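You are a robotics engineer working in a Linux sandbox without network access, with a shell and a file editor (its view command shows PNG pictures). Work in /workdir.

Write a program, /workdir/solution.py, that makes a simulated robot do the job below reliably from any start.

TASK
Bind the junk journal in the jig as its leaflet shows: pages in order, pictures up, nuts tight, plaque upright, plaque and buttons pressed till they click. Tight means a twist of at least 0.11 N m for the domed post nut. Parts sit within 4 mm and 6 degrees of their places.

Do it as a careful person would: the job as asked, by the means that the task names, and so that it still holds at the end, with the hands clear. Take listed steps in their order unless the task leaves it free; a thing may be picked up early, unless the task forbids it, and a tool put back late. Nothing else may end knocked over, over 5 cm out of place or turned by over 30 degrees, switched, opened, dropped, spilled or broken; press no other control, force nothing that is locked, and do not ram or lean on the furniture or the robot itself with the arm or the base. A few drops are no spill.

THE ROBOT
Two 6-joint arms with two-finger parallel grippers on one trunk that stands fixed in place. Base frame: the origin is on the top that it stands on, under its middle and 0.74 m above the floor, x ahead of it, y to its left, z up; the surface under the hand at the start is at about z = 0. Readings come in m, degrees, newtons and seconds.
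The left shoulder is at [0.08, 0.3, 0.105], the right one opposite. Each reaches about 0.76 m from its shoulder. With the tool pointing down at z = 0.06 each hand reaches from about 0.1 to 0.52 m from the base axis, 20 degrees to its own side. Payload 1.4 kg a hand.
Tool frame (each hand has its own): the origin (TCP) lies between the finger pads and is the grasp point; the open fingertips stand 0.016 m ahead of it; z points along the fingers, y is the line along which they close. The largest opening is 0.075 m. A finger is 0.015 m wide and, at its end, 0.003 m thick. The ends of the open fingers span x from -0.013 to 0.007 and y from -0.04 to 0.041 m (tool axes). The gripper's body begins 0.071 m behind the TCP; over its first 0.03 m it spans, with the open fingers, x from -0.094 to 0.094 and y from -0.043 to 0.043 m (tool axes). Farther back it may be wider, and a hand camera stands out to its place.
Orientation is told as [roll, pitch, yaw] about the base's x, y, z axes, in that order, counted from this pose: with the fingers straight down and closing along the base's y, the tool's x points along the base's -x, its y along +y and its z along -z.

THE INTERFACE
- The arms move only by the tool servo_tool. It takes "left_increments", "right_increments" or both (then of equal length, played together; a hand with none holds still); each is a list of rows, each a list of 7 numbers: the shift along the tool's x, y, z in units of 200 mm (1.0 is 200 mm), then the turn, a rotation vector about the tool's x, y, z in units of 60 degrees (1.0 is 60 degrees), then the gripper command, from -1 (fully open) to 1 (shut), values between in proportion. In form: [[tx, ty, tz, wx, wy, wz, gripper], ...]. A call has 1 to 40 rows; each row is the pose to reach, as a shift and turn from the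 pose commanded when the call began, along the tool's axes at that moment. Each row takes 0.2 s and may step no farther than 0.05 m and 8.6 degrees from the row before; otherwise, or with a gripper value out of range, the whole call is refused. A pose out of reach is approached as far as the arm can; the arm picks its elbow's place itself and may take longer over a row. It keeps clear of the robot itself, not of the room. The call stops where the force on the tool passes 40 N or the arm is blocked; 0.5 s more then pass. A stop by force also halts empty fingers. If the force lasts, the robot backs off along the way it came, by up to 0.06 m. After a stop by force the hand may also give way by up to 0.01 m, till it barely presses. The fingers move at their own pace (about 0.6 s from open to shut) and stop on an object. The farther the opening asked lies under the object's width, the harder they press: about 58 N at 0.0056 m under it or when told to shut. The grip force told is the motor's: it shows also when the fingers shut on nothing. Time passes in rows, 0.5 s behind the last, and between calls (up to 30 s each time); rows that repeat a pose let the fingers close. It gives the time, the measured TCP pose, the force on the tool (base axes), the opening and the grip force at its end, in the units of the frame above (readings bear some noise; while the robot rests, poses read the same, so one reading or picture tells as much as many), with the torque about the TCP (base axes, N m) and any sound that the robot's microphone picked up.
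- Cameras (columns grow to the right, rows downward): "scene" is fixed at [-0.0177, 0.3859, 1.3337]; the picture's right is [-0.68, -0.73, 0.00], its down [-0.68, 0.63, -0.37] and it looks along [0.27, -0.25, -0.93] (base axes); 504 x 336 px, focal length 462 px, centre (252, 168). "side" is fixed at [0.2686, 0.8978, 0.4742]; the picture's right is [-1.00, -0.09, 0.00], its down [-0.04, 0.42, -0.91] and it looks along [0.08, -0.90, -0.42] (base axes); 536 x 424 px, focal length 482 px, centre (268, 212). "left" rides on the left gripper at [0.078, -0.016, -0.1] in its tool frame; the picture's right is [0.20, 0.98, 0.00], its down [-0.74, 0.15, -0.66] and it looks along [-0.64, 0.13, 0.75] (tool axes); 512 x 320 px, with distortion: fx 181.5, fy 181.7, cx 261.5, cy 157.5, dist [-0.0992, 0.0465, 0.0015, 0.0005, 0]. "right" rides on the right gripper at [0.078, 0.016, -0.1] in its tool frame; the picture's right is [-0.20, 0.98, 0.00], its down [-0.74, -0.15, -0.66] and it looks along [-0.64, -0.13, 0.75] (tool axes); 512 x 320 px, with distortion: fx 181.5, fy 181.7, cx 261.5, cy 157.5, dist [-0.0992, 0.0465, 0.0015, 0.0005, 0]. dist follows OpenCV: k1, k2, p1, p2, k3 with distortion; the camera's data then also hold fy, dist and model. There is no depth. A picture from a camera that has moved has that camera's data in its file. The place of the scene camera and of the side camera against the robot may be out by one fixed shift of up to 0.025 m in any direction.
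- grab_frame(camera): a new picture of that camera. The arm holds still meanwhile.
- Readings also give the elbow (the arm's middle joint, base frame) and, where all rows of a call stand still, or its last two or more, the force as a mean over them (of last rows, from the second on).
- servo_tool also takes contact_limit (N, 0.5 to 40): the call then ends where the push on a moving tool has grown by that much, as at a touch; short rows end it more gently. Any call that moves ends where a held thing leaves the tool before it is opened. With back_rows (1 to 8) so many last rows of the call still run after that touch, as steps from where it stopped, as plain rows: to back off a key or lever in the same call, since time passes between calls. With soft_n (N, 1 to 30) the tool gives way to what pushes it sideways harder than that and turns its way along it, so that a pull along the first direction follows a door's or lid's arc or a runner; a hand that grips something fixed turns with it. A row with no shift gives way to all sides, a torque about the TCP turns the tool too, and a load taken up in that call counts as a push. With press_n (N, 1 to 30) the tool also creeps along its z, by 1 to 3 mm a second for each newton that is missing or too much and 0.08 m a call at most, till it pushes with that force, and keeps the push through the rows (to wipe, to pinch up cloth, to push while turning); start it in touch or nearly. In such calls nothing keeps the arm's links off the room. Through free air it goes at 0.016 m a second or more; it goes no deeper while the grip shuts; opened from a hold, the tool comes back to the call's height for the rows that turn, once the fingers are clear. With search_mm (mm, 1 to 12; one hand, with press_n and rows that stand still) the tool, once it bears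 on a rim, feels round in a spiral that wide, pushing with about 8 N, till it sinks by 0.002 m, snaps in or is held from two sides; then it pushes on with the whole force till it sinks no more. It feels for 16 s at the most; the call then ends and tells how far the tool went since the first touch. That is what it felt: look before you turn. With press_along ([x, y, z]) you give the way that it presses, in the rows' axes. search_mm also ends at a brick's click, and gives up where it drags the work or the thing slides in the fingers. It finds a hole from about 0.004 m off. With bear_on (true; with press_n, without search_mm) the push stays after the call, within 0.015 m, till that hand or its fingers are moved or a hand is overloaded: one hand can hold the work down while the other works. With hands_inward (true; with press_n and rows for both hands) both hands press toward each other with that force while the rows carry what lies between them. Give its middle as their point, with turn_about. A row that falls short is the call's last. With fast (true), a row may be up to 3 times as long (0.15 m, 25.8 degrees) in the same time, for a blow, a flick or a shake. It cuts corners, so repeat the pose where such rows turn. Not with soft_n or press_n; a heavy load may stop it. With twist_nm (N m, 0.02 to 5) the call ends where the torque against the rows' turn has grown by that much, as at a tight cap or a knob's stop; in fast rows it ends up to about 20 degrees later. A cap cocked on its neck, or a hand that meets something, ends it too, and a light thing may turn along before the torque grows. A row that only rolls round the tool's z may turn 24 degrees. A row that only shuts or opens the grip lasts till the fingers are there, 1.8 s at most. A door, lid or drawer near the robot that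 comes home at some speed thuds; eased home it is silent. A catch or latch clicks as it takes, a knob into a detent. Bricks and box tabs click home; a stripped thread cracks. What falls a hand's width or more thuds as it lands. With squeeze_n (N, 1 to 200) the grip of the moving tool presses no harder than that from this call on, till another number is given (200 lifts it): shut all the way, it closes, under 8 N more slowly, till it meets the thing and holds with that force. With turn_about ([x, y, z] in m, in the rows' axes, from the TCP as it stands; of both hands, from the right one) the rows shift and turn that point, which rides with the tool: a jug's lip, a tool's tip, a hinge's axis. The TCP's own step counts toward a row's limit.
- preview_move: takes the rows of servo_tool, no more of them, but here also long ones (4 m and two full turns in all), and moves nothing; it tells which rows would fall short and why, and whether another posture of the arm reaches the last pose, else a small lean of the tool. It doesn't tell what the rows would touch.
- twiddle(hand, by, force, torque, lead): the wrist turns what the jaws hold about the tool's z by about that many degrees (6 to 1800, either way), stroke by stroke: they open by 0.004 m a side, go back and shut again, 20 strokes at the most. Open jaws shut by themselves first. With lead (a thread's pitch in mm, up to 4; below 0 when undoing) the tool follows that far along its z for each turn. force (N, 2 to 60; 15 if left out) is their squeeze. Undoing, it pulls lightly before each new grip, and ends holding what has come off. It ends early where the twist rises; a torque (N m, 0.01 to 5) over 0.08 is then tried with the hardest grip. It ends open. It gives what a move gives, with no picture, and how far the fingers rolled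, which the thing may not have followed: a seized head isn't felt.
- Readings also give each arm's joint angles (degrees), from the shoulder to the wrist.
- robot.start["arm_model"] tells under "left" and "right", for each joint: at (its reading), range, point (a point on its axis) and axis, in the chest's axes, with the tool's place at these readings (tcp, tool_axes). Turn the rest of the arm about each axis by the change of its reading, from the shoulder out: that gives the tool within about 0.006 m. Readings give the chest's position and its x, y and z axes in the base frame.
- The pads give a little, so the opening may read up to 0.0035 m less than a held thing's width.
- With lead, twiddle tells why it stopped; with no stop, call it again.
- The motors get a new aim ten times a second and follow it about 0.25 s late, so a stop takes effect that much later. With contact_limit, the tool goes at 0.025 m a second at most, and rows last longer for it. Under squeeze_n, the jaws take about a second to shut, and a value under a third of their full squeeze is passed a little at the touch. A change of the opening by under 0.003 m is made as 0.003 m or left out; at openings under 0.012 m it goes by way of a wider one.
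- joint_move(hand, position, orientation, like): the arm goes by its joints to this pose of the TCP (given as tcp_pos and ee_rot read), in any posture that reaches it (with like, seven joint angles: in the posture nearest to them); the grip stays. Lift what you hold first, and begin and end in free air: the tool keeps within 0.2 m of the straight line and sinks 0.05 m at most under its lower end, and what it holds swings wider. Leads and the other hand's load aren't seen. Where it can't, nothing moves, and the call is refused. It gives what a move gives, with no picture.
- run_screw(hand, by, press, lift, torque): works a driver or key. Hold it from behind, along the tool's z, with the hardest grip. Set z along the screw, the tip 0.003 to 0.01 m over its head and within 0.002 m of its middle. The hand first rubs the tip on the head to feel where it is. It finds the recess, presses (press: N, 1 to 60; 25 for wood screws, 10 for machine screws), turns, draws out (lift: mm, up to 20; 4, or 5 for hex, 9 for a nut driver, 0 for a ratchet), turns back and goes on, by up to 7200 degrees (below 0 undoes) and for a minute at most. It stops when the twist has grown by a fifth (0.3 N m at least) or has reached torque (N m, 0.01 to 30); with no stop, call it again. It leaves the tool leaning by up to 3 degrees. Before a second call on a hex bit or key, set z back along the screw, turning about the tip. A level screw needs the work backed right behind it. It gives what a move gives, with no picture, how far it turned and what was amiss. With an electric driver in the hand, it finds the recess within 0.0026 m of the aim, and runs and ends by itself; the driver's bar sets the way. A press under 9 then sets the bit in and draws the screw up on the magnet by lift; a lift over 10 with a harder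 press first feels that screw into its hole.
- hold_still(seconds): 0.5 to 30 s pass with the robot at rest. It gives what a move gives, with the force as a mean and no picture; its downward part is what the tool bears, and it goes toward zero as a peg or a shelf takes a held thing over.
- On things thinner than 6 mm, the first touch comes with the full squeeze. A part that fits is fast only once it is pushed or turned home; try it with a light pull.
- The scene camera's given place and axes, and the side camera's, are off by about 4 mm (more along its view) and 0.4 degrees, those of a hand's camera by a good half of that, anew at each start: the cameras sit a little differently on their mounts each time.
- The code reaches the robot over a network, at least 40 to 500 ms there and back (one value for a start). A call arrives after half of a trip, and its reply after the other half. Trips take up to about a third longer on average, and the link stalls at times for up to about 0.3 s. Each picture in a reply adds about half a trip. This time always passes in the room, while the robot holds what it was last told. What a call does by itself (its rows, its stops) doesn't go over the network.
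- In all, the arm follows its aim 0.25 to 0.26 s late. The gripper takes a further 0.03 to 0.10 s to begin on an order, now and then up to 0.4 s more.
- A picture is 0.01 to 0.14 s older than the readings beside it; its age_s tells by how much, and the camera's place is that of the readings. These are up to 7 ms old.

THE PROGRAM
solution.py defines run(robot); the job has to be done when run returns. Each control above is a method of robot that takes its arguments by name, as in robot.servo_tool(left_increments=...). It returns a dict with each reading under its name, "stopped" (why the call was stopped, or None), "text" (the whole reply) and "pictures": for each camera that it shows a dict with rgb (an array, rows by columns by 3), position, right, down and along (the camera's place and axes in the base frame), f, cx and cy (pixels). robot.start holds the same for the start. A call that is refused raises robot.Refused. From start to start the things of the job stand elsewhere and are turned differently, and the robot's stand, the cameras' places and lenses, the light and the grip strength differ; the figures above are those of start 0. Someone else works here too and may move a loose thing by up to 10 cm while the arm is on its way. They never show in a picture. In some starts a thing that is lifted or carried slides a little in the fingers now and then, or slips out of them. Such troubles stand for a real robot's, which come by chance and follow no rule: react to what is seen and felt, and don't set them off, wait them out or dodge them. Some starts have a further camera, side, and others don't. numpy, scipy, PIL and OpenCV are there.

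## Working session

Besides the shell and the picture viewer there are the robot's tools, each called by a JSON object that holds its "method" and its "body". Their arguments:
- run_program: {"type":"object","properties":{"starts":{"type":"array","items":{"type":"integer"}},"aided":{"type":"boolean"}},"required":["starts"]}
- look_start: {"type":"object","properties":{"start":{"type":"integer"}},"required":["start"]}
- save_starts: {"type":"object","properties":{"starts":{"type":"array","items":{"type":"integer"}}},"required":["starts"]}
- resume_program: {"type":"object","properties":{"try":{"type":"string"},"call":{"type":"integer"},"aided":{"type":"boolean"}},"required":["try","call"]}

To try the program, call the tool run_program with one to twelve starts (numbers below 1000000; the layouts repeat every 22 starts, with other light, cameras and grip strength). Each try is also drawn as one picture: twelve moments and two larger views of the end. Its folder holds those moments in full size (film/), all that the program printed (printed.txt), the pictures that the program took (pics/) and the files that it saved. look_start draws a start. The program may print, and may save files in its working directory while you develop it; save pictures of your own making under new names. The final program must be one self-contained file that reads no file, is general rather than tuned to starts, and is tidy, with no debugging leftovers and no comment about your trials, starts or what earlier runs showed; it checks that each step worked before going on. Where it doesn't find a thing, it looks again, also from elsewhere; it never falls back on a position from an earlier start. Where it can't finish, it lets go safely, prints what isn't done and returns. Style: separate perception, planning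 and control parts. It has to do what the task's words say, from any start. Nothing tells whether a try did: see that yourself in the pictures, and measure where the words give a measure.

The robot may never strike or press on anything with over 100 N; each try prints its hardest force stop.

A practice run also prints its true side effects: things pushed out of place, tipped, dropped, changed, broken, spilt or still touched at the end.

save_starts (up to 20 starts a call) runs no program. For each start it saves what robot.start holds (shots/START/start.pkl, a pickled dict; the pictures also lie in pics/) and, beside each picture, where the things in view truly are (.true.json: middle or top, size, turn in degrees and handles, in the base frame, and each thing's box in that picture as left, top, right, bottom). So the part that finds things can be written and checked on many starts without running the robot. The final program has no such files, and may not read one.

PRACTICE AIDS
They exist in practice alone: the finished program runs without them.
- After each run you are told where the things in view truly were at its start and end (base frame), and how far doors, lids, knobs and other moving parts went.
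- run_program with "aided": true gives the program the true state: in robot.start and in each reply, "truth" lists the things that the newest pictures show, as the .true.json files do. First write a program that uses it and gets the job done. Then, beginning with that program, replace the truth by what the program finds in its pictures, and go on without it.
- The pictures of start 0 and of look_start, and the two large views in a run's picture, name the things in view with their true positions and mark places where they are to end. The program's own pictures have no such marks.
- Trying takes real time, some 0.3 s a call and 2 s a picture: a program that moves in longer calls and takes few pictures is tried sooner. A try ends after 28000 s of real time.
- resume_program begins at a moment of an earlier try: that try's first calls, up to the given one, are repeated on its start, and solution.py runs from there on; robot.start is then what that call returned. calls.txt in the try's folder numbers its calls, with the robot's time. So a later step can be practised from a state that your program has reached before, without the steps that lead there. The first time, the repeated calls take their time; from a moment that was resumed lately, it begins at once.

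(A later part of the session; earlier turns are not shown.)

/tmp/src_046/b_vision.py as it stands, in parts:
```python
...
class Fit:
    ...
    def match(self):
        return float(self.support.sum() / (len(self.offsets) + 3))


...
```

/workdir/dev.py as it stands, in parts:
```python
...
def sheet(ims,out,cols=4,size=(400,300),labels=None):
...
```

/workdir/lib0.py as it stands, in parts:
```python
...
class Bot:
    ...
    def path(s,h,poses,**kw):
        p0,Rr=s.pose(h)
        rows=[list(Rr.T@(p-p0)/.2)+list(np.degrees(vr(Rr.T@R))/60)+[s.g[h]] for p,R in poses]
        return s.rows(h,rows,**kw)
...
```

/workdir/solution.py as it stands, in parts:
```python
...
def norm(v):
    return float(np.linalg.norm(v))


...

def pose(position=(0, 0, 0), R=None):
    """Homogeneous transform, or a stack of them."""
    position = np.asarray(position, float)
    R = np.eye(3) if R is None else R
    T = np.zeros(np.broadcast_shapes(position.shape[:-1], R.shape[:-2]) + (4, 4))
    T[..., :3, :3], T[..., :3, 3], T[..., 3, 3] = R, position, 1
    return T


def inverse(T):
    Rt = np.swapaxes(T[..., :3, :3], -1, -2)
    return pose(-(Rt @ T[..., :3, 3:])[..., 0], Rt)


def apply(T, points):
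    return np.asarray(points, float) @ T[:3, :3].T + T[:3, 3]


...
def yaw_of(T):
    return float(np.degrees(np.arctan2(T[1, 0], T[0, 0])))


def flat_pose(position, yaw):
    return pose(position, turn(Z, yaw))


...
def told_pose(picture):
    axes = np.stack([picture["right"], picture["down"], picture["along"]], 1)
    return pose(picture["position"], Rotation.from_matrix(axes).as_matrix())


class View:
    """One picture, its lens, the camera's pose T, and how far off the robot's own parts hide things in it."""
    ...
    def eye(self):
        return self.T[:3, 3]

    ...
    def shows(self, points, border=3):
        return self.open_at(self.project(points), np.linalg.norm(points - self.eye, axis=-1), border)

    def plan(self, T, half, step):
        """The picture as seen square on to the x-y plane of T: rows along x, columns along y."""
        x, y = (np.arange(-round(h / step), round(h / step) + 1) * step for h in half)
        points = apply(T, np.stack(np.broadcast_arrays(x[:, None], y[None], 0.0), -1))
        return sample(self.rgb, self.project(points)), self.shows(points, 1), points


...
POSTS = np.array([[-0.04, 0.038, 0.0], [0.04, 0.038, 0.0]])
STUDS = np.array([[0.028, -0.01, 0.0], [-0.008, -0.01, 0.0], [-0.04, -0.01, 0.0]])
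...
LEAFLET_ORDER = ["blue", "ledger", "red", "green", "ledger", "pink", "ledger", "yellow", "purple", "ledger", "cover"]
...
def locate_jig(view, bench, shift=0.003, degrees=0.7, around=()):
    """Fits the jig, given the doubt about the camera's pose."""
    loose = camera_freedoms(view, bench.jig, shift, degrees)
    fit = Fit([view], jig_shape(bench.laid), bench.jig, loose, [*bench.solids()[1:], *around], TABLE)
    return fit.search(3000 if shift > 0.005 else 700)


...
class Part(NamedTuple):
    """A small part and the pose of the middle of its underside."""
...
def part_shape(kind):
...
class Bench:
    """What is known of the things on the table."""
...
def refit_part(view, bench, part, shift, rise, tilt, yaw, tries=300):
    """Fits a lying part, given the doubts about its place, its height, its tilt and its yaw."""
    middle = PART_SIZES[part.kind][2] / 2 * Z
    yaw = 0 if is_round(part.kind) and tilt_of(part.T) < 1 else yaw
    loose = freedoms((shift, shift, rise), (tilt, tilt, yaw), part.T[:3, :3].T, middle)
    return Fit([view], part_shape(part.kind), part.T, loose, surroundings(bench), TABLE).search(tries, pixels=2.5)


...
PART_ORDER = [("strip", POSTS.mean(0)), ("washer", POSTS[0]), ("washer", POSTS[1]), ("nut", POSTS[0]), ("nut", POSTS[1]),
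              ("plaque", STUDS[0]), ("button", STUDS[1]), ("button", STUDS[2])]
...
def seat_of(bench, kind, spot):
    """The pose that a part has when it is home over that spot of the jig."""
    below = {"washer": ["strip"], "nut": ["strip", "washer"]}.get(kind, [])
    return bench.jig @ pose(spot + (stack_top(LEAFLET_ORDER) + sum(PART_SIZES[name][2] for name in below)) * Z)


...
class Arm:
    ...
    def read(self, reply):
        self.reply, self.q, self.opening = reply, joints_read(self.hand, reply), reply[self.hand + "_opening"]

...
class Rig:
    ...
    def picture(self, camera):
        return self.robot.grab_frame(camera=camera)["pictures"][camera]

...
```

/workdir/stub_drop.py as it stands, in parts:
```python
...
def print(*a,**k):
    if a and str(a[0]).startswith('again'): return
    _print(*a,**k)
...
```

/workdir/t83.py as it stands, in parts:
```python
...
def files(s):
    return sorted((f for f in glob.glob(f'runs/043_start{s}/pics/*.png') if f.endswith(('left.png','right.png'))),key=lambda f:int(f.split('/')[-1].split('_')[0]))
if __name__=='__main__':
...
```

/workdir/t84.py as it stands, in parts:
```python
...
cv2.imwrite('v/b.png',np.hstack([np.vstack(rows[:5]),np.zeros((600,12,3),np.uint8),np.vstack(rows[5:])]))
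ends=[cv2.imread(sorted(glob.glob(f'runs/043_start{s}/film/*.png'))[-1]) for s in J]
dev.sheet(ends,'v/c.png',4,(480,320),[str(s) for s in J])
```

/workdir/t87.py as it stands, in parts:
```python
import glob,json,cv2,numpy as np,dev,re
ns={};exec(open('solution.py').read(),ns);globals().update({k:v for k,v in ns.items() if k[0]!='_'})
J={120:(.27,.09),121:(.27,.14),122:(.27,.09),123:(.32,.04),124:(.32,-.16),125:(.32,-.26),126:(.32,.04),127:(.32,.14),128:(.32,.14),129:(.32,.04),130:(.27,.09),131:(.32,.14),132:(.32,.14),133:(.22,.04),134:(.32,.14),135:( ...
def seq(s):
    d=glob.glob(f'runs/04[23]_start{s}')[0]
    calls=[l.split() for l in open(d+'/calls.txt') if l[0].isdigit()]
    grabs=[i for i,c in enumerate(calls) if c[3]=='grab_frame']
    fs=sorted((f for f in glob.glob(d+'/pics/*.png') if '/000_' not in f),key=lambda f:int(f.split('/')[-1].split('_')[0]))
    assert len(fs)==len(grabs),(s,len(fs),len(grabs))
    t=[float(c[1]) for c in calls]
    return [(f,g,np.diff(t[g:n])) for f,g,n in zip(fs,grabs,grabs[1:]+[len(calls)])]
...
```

```bash
cd /workdir; ls runs/046_start161 runs/046_start161/pics 2>&1 | tail -8; tail -3 runs/046_start161/calls.txt runs/046_start161/printed.txt 2>&1
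cat > t90.py <<'E'
import glob,json,cv2,numpy as np,dev,sys
ns={};exec(open('solution.py').read(),ns);globals().update({k:v for k,v in ns.items() if k[0]!='_'})
L={0:(.32,.14),1:(.22,.04),2:(.32,.14),3:(.32,.14),4:(.27,.09),5:(.32,.14),6:(.32,-.26),7:(.32,-.26),8:(.32,.14),9:(.32,.14),10:(.27,.09),11:(.27,.14),12:(.27,.09),13:(.32,.04),14:(.32,-.16),15:(.32,-.26),16:(.32,.04),17:(.32,.14),18:(.32,.14),19:(.32,.04),20:(.27,.09),21:(.32,.14)}
R=sys.argv[1];J={s:L[s%22] for s in sorted(int(d.split('start')[1]) for d in glob.glob(f'runs/{R}_start*') if glob.glob(d+'/film/*.png'))}
def load(f):
    p=json.load(open(f[:-3]+'json'));p['rgb']=cv2.imread(f)[...,::-1]
    return View(p,told_pose(p),np.array([[9,9,9,.01]]))
def top(v,s,step=0.0005): return v.plan(pose((*J[s],0.062)),(0.1,0.08),step)[0][::-1,::-1,::-1].astype(np.uint8)
no=lambda f:int(f.split('/')[-1].split('_')[0])
def files(s): return sorted((f for f in glob.glob(f'runs/{R}_start{s}/pics/*.png') if f.endswith(('left.png','right.png'))),key=no)
dev.sheet([top(load(files(s)[-1]),s) for s in J],'v/a.png',6,(320,400),[str(s) for s in J])
rows=[]
for s in J:
    groups=[];last=None
    for f in files(s):
        p=json.load(open(f[:-3]+'json'));c=np.array(p['position']);key=f.split('_')[-1]
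        if key==last and norm(c-lastc)<0.004: groups[-1].append(f)
        else: groups.append([f])
        last,lastc=key,c
    watch=[g for g in groups if len(g)>=4 and norm(np.array(json.load(open(g[0][:-3]+'json'))['position'])[:2]-J[s])<0.13 and json.load(open(g[0][:-3]+'json'))['along'][2]<-0.6][:12]
    ims=[cv2.resize(top(load(g[-1]),s,0.001),(84,105),interpolation=cv2.INTER_AREA) for g in watch]
    row=np.hstack(ims+[np.zeros((105,84,3),np.uint8)]*(12-len(ims)));cv2.putText(row,str(s),(2,12),0,0.45,(0,255,255),1);rows.append(row)
rows+=[0*rows[0]]*(12-len(rows))
cv2.imwrite('v/b.png',np.hstack([np.vstack(rows[:6]),np.vstack(rows[6:])]))
dev.sheet([cv2.imread(sorted(glob.glob(f'runs/{R}_start{s}/film/*.png'))[-1]) for s in J],'v/c.png',4,(480,320),[str(s) for s in J])
for s in J:
    b=Bench(flat_pose((*J[s],0),0));b.laid=list(LEAFLET_ORDER);b.tray=flat_pose((2,2,0),0)
    b.mounted=[Part(k,seat_of(b,k,p)) for k,p in PART_ORDER[:5]]
    seat=seat_of(b,'plaque',STUDS[0]);res=[]
    for f in files(s)[-14:]:
        v=load(f)
        if norm(v.eye[:2]-J[s])>0.14 or not v.shows(seat[None,:3,3],25).all(): continue
        j=locate_jig(v,b,0.012,3,around=[(seat,part_shape('plaque'))])
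        if j.match<0.22: continue
        v.T=b.jig@inverse(j.T)@v.T
        fit=refit_part(v,b,Part('plaque',seat),0.002,0.0005,0,6,600)
        if fit.match>0.25: res.append((round(fit.match,2),round(yaw_of(fit.T),1),round(norm((fit.T-seat)[:2,3])*1e3,1)))
    d=f'runs/{R}_start{s}';calls=[l.split() for l in open(d+'/calls.txt') if l[0].isdigit()];t=[float(c[1]) for c in calls]
    grabs=[i for i,c in enumerate(calls) if c[3]=='grab_frame'];fs=sorted((f for f in glob.glob(d+'/pics/*.png') if '/000_' not in f),key=no);out=[]
    for f,g,n in list(zip(fs,grabs,grabs[1:]+[len(calls)]))[-130:]:
        dt=np.diff(t[g:n])
        if 'scene' in f or len(dt)<2: continue
        tip=apply(told_pose(json.load(open(f[:-3]+'json'))),[0,-0.019,0.138]);dd=np.linalg.norm(POSTS[:,:2]+J[s]-tip[:2],axis=1)
        if dd.min()<0.027 and 0.06<tip[2]<0.11 and 2.6<dt[0]<6 and 2.4<dt[1]<4.4: out.append((int(dd.argmin()),int((dt>2.6).sum())-1))
    print(s,'plaque (match, deg, mm):',[tuple(map(float,r)) for r in sorted(res)[::-1][:2]],'| (post, pecks or strokes)',out,flush=True)
E
python t90.py 046
```

```text
ls: cannot access 'runs/046_start161': No such file or directory
ls: cannot access 'runs/046_start161/pics': No such file or directory
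tail: option used in invalid context -- 3
154 plaque (match, deg, mm): [(0.34, 0.3, 0.5), (0.33, -0.1, 0.8)] | (post, pecks or strokes) [(0, 1), (1, 2), (0, 20), (1, 12), (1, 28)]
155 plaque (match, deg, mm): [(0.36, -0.7, 0.7), (0.3, -0.3, 0.8)] | (post, pecks or strokes) [(0, 12), (0, 16), (0, 4), (1, 12), (1, 4), (0, 20), (1, 23)]
156 plaque (match, deg, mm): [(0.31, 0.6, 0.5), (0.29, 0.2, 0.9)] | (post, pecks or strokes) [(0, 1), (1, 3), (0, 24), (1, 22)]
157 plaque (match, deg, mm): [(0.34, -0.7, 0.1), (0.33, -0.1, 0.4)] | (post, pecks or strokes) [(0, 1), (1, 1), (0, 20), (1, 21)]
158 plaque (match, deg, mm): [(0.35, -0.9, 0.1), (0.28, -0.6, 0.5)] | (post, pecks or strokes) [(0, 1), (1, 1), (0, 23), (1, 20)]
159 plaque (match, deg, mm): [(0.37, -0.4, 0.5), (0.37, -0.4, 0.4)] | (post, pecks or strokes) [(0, 2), (1, 1), (0, 21), (1, 22)]
160 plaque (match, deg, mm): [(0.33, -0.5, 1.6), (0.28, 0.5, 0.2)] | (post, pecks or strokes) [(0, 4), (1, 1), (0, 20), (1, 21)]
162 plaque (match, deg, mm): [(0.38, 0.4, 0.2), (0.28, -1.0, 0.3)] | (post, pecks or strokes) [(0, 2), (1, 4), (0, 21), (1, 24)]
163 plaque (match, deg, mm): [(0.34, -0.3, 1.1), (0.31, -0.4, 0.4)] | (post, pecks or strokes) [(0, 1), (1, 12), (0, 21), (1, 23)]
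164 plaque (match, deg, mm): [(0.34, -0.6, 0.5), (0.32, -0.3, 0.7)] | (post, pecks or strokes) [(0, 1), (1, 1), (0, 23), (1, 22)]
167 plaque (match, deg, mm): [(0.32, -0.1, 0.2), (0.28, 0.4, 0.4)] | (post, pecks or strokes) [(0, 1), (1, 1), (0, 22), (1, 20)]
```

View /workdir/v/a.png

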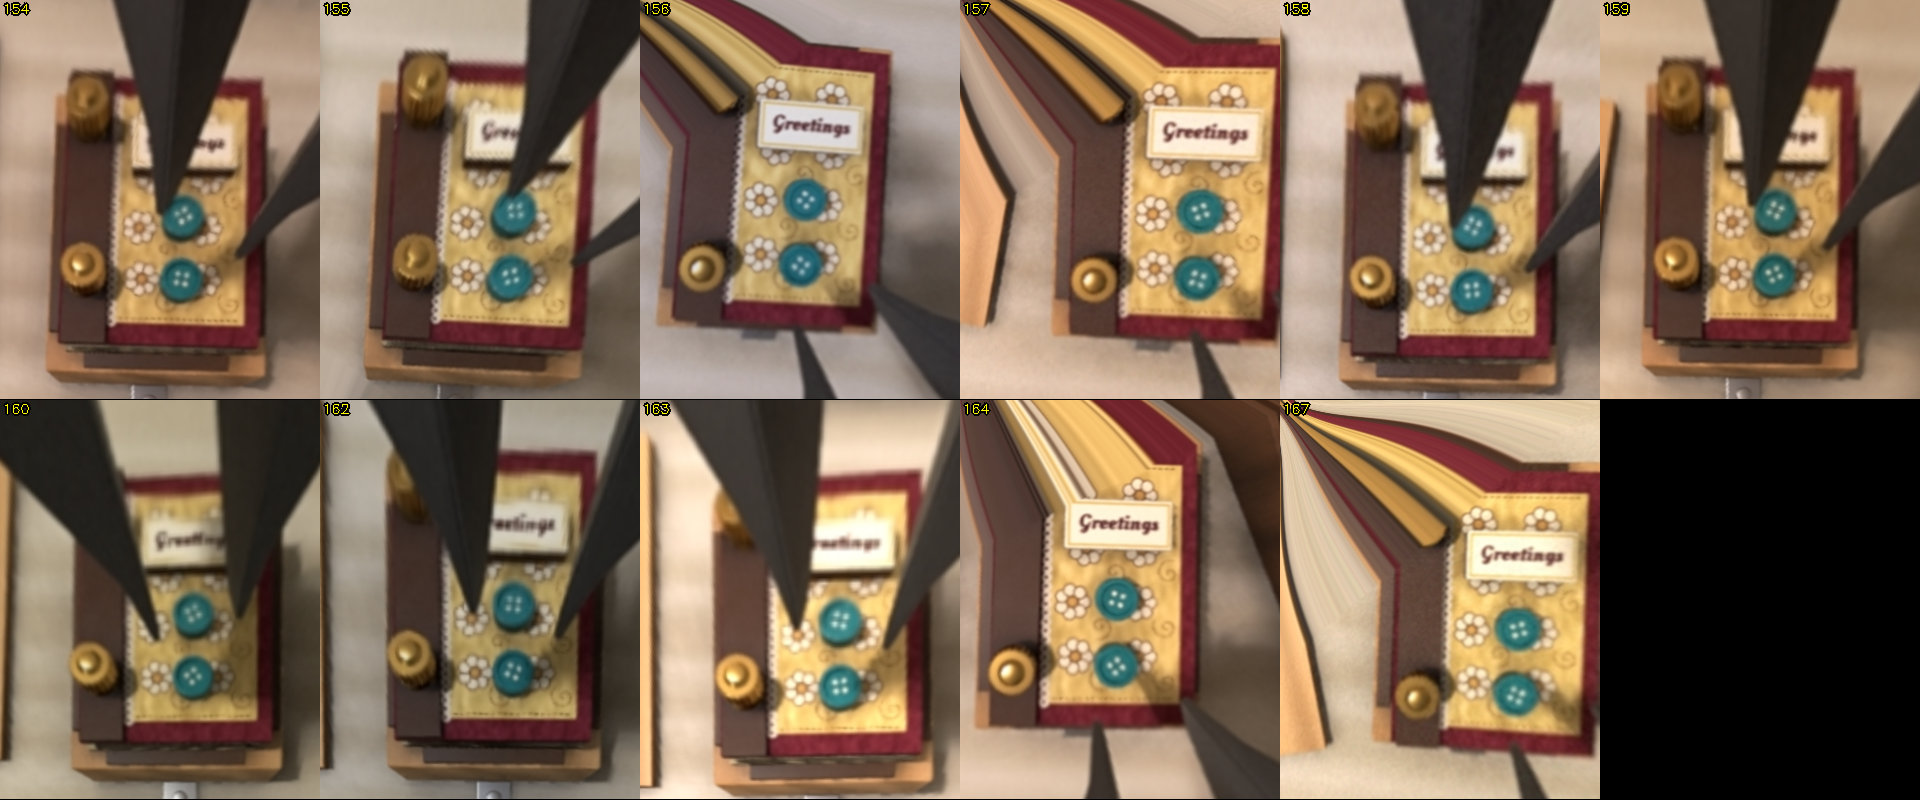

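View /workdir/v/b.png

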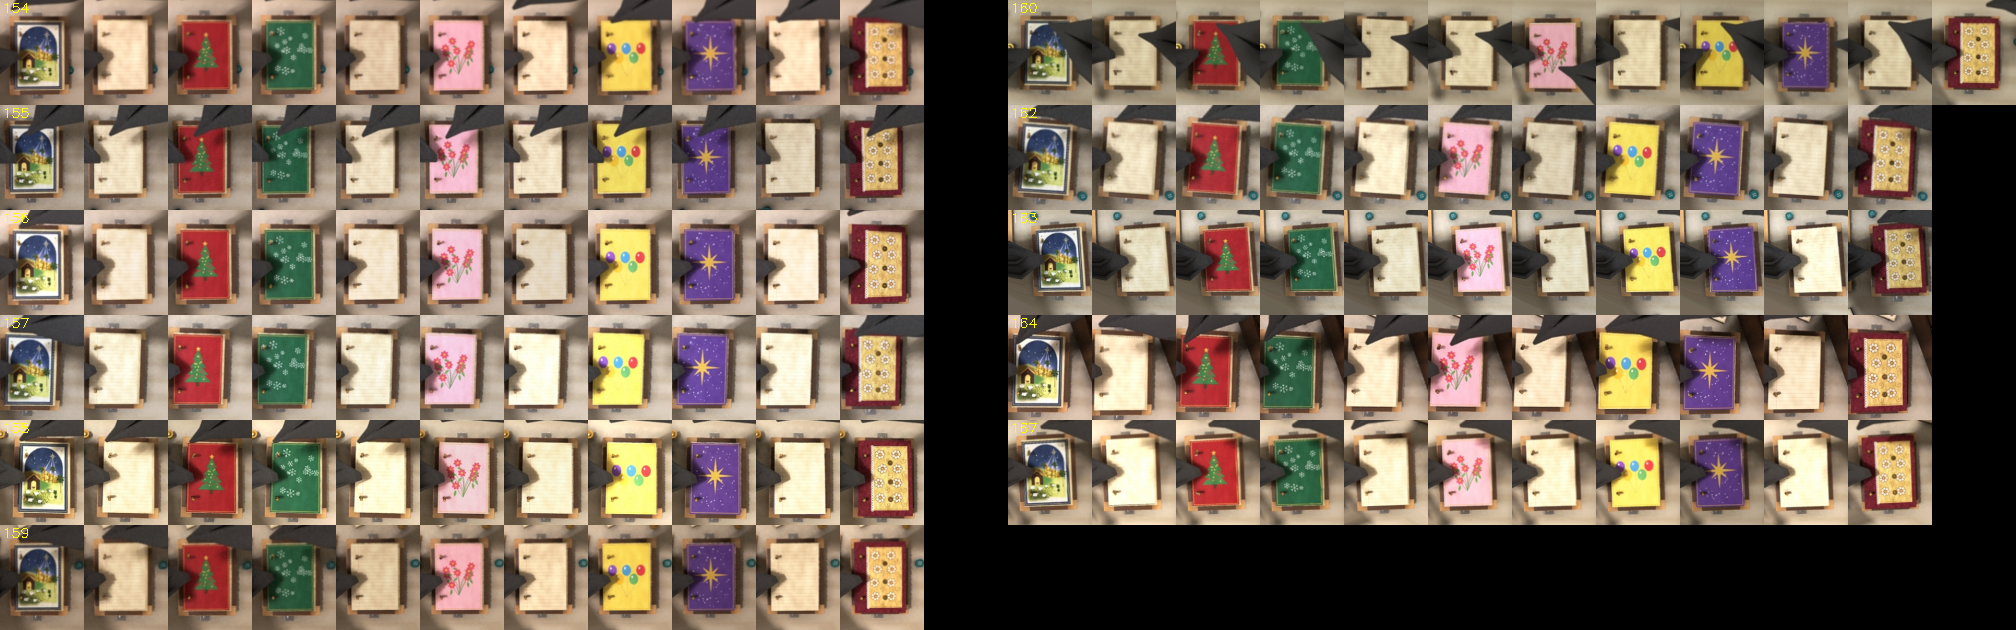

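View /workdir/v/c.png

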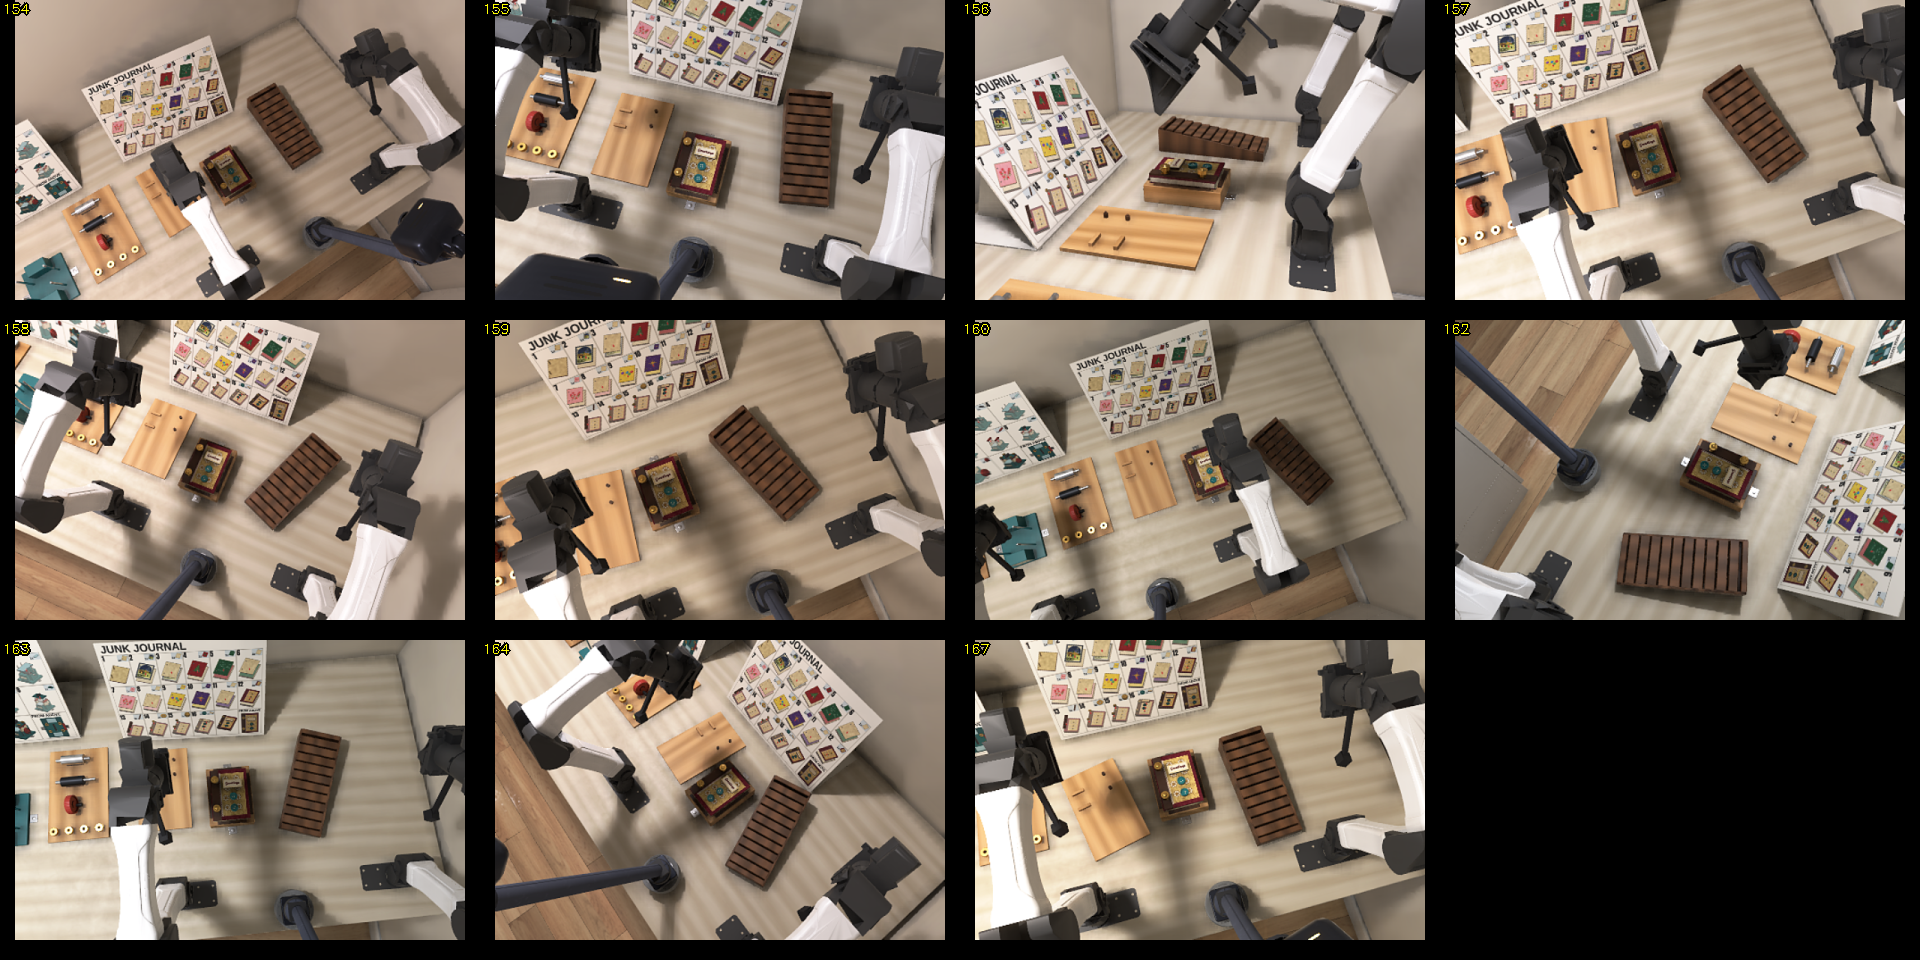

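```bash
cd /workdir && cat > t91.py <<'E'
import glob,re,pickle,os,numpy as np,cv2
np.set_printoptions(precision=2,suppress=True,linewidth=200)
def vec(s): return np.array(s.replace(',',' ').split(),float)
D=[]
for f in sorted(glob.glob('runs/02[4-9]_start*/log.txt')+glob.glob('runs/03*/log.txt')+glob.glob('runs/04[01]*/log.txt')):
    cur=None
    def flush():
        if cur and cur['p'] and cur['p'][-1][2]<{'washer':-3.3,'strip':-5.5}.get(cur['k'],-1.6) and 'ray' in cur: D.append(cur)
    for l in open(f):
        l=re.sub(r'^\[.*?\] ','',l.strip(),count=1)
        m=re.match(r'#(\d+) held_(washer|nut|button|plaque|strip)',l)
        if m:
            flush();cur=dict(k=m[2],p=[],a=[],run=f.split('/')[1]);pk=os.path.dirname(f)+f'/f/{int(m[1]):03d}.pkl'
            if os.path.exists(pk):
                try:
                    g=pickle.load(open(pk,'rb'));r=g['guess'][:3,3]-[0,0,0.022]-g['views'][0]['T'][:3,3];cur['ray']=r/r[2]
                except Exception as e: pass
        elif cur and l.startswith('rim'): cur['rim']=float(l.split()[1])
        elif cur and l.startswith('peck'):
            m=re.findall(r'\[(.*?)\]',l);cur['p'].append(vec(m[1]));cur['a'].append(vec(m[0]))
    flush()
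for k in ('strip','washer','nut','plaque','button'):
    E=[d for d in D if d['k']==k and 'rim' in d]
    if not E: continue
    u=np.array([d['ray'][:2]/np.linalg.norm(d['ray'][:2]) for d in E]);s=np.array([np.linalg.norm(d['ray'][:2]) for d in E])
    xy=np.array([d['p'][-1][:2] for d in E]);rim=np.array([d['rim'] for d in E]);n=np.array([len(d['p']) for d in E])
    a=(xy*u).sum(1);c=np.cross(np.c_[u,0*s],np.c_[xy,0*s])[:,2]
    print(k,len(E),'pecks %.1f'%n.mean(),'slope of ray %.2f'%s.mean(),'rim %.1f+-%.1f'%(rim.mean(),rim.std()),'towards camera %.2f+-%.2f'%(a.mean(),a.std()),'across %.2f+-%.2f'%(c.mean(),c.std()),'fit',np.polyfit(rim*s,a,1),'corr %.2f'%np.corrcoef(rim*s,a)[0,1])
E
python t91.py
```

```text
strip 29 pecks 1.9 slope of ray 0.61 rim -0.7+-1.0 towards camera 0.38+-0.63 across 0.90+-0.65 fit [0.03 0.4 ] corr 0.03
washer 53 pecks 2.9 slope of ray 0.60 rim -0.7+-1.1 towards camera -0.78+-0.81 across 0.52+-1.04 fit [ 0.52 -0.56] corr 0.43
nut 63 pecks 2.6 slope of ray 0.56 rim -0.5+-1.9 towards camera -0.44+-1.12 across 0.29+-1.16 fit [-0.1  -0.47] corr -0.10
plaque 27 pecks 2.8 slope of ray 0.72 rim -1.7+-1.6 towards camera -0.51+-1.01 across 0.17+-1.16 fit [ 0.37 -0.12] corr 0.35
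button 45 pecks 2.1 slope of ray 0.62 rim -1.9+-1.1 towards camera -0.80+-1.02 across 0.49+-1.00 fit [ 0.49 -0.26] corr 0.30
```

```bash
cd /workdir && cmp solution.py /tmp/solution_046.py
```

```text
(no output)
```

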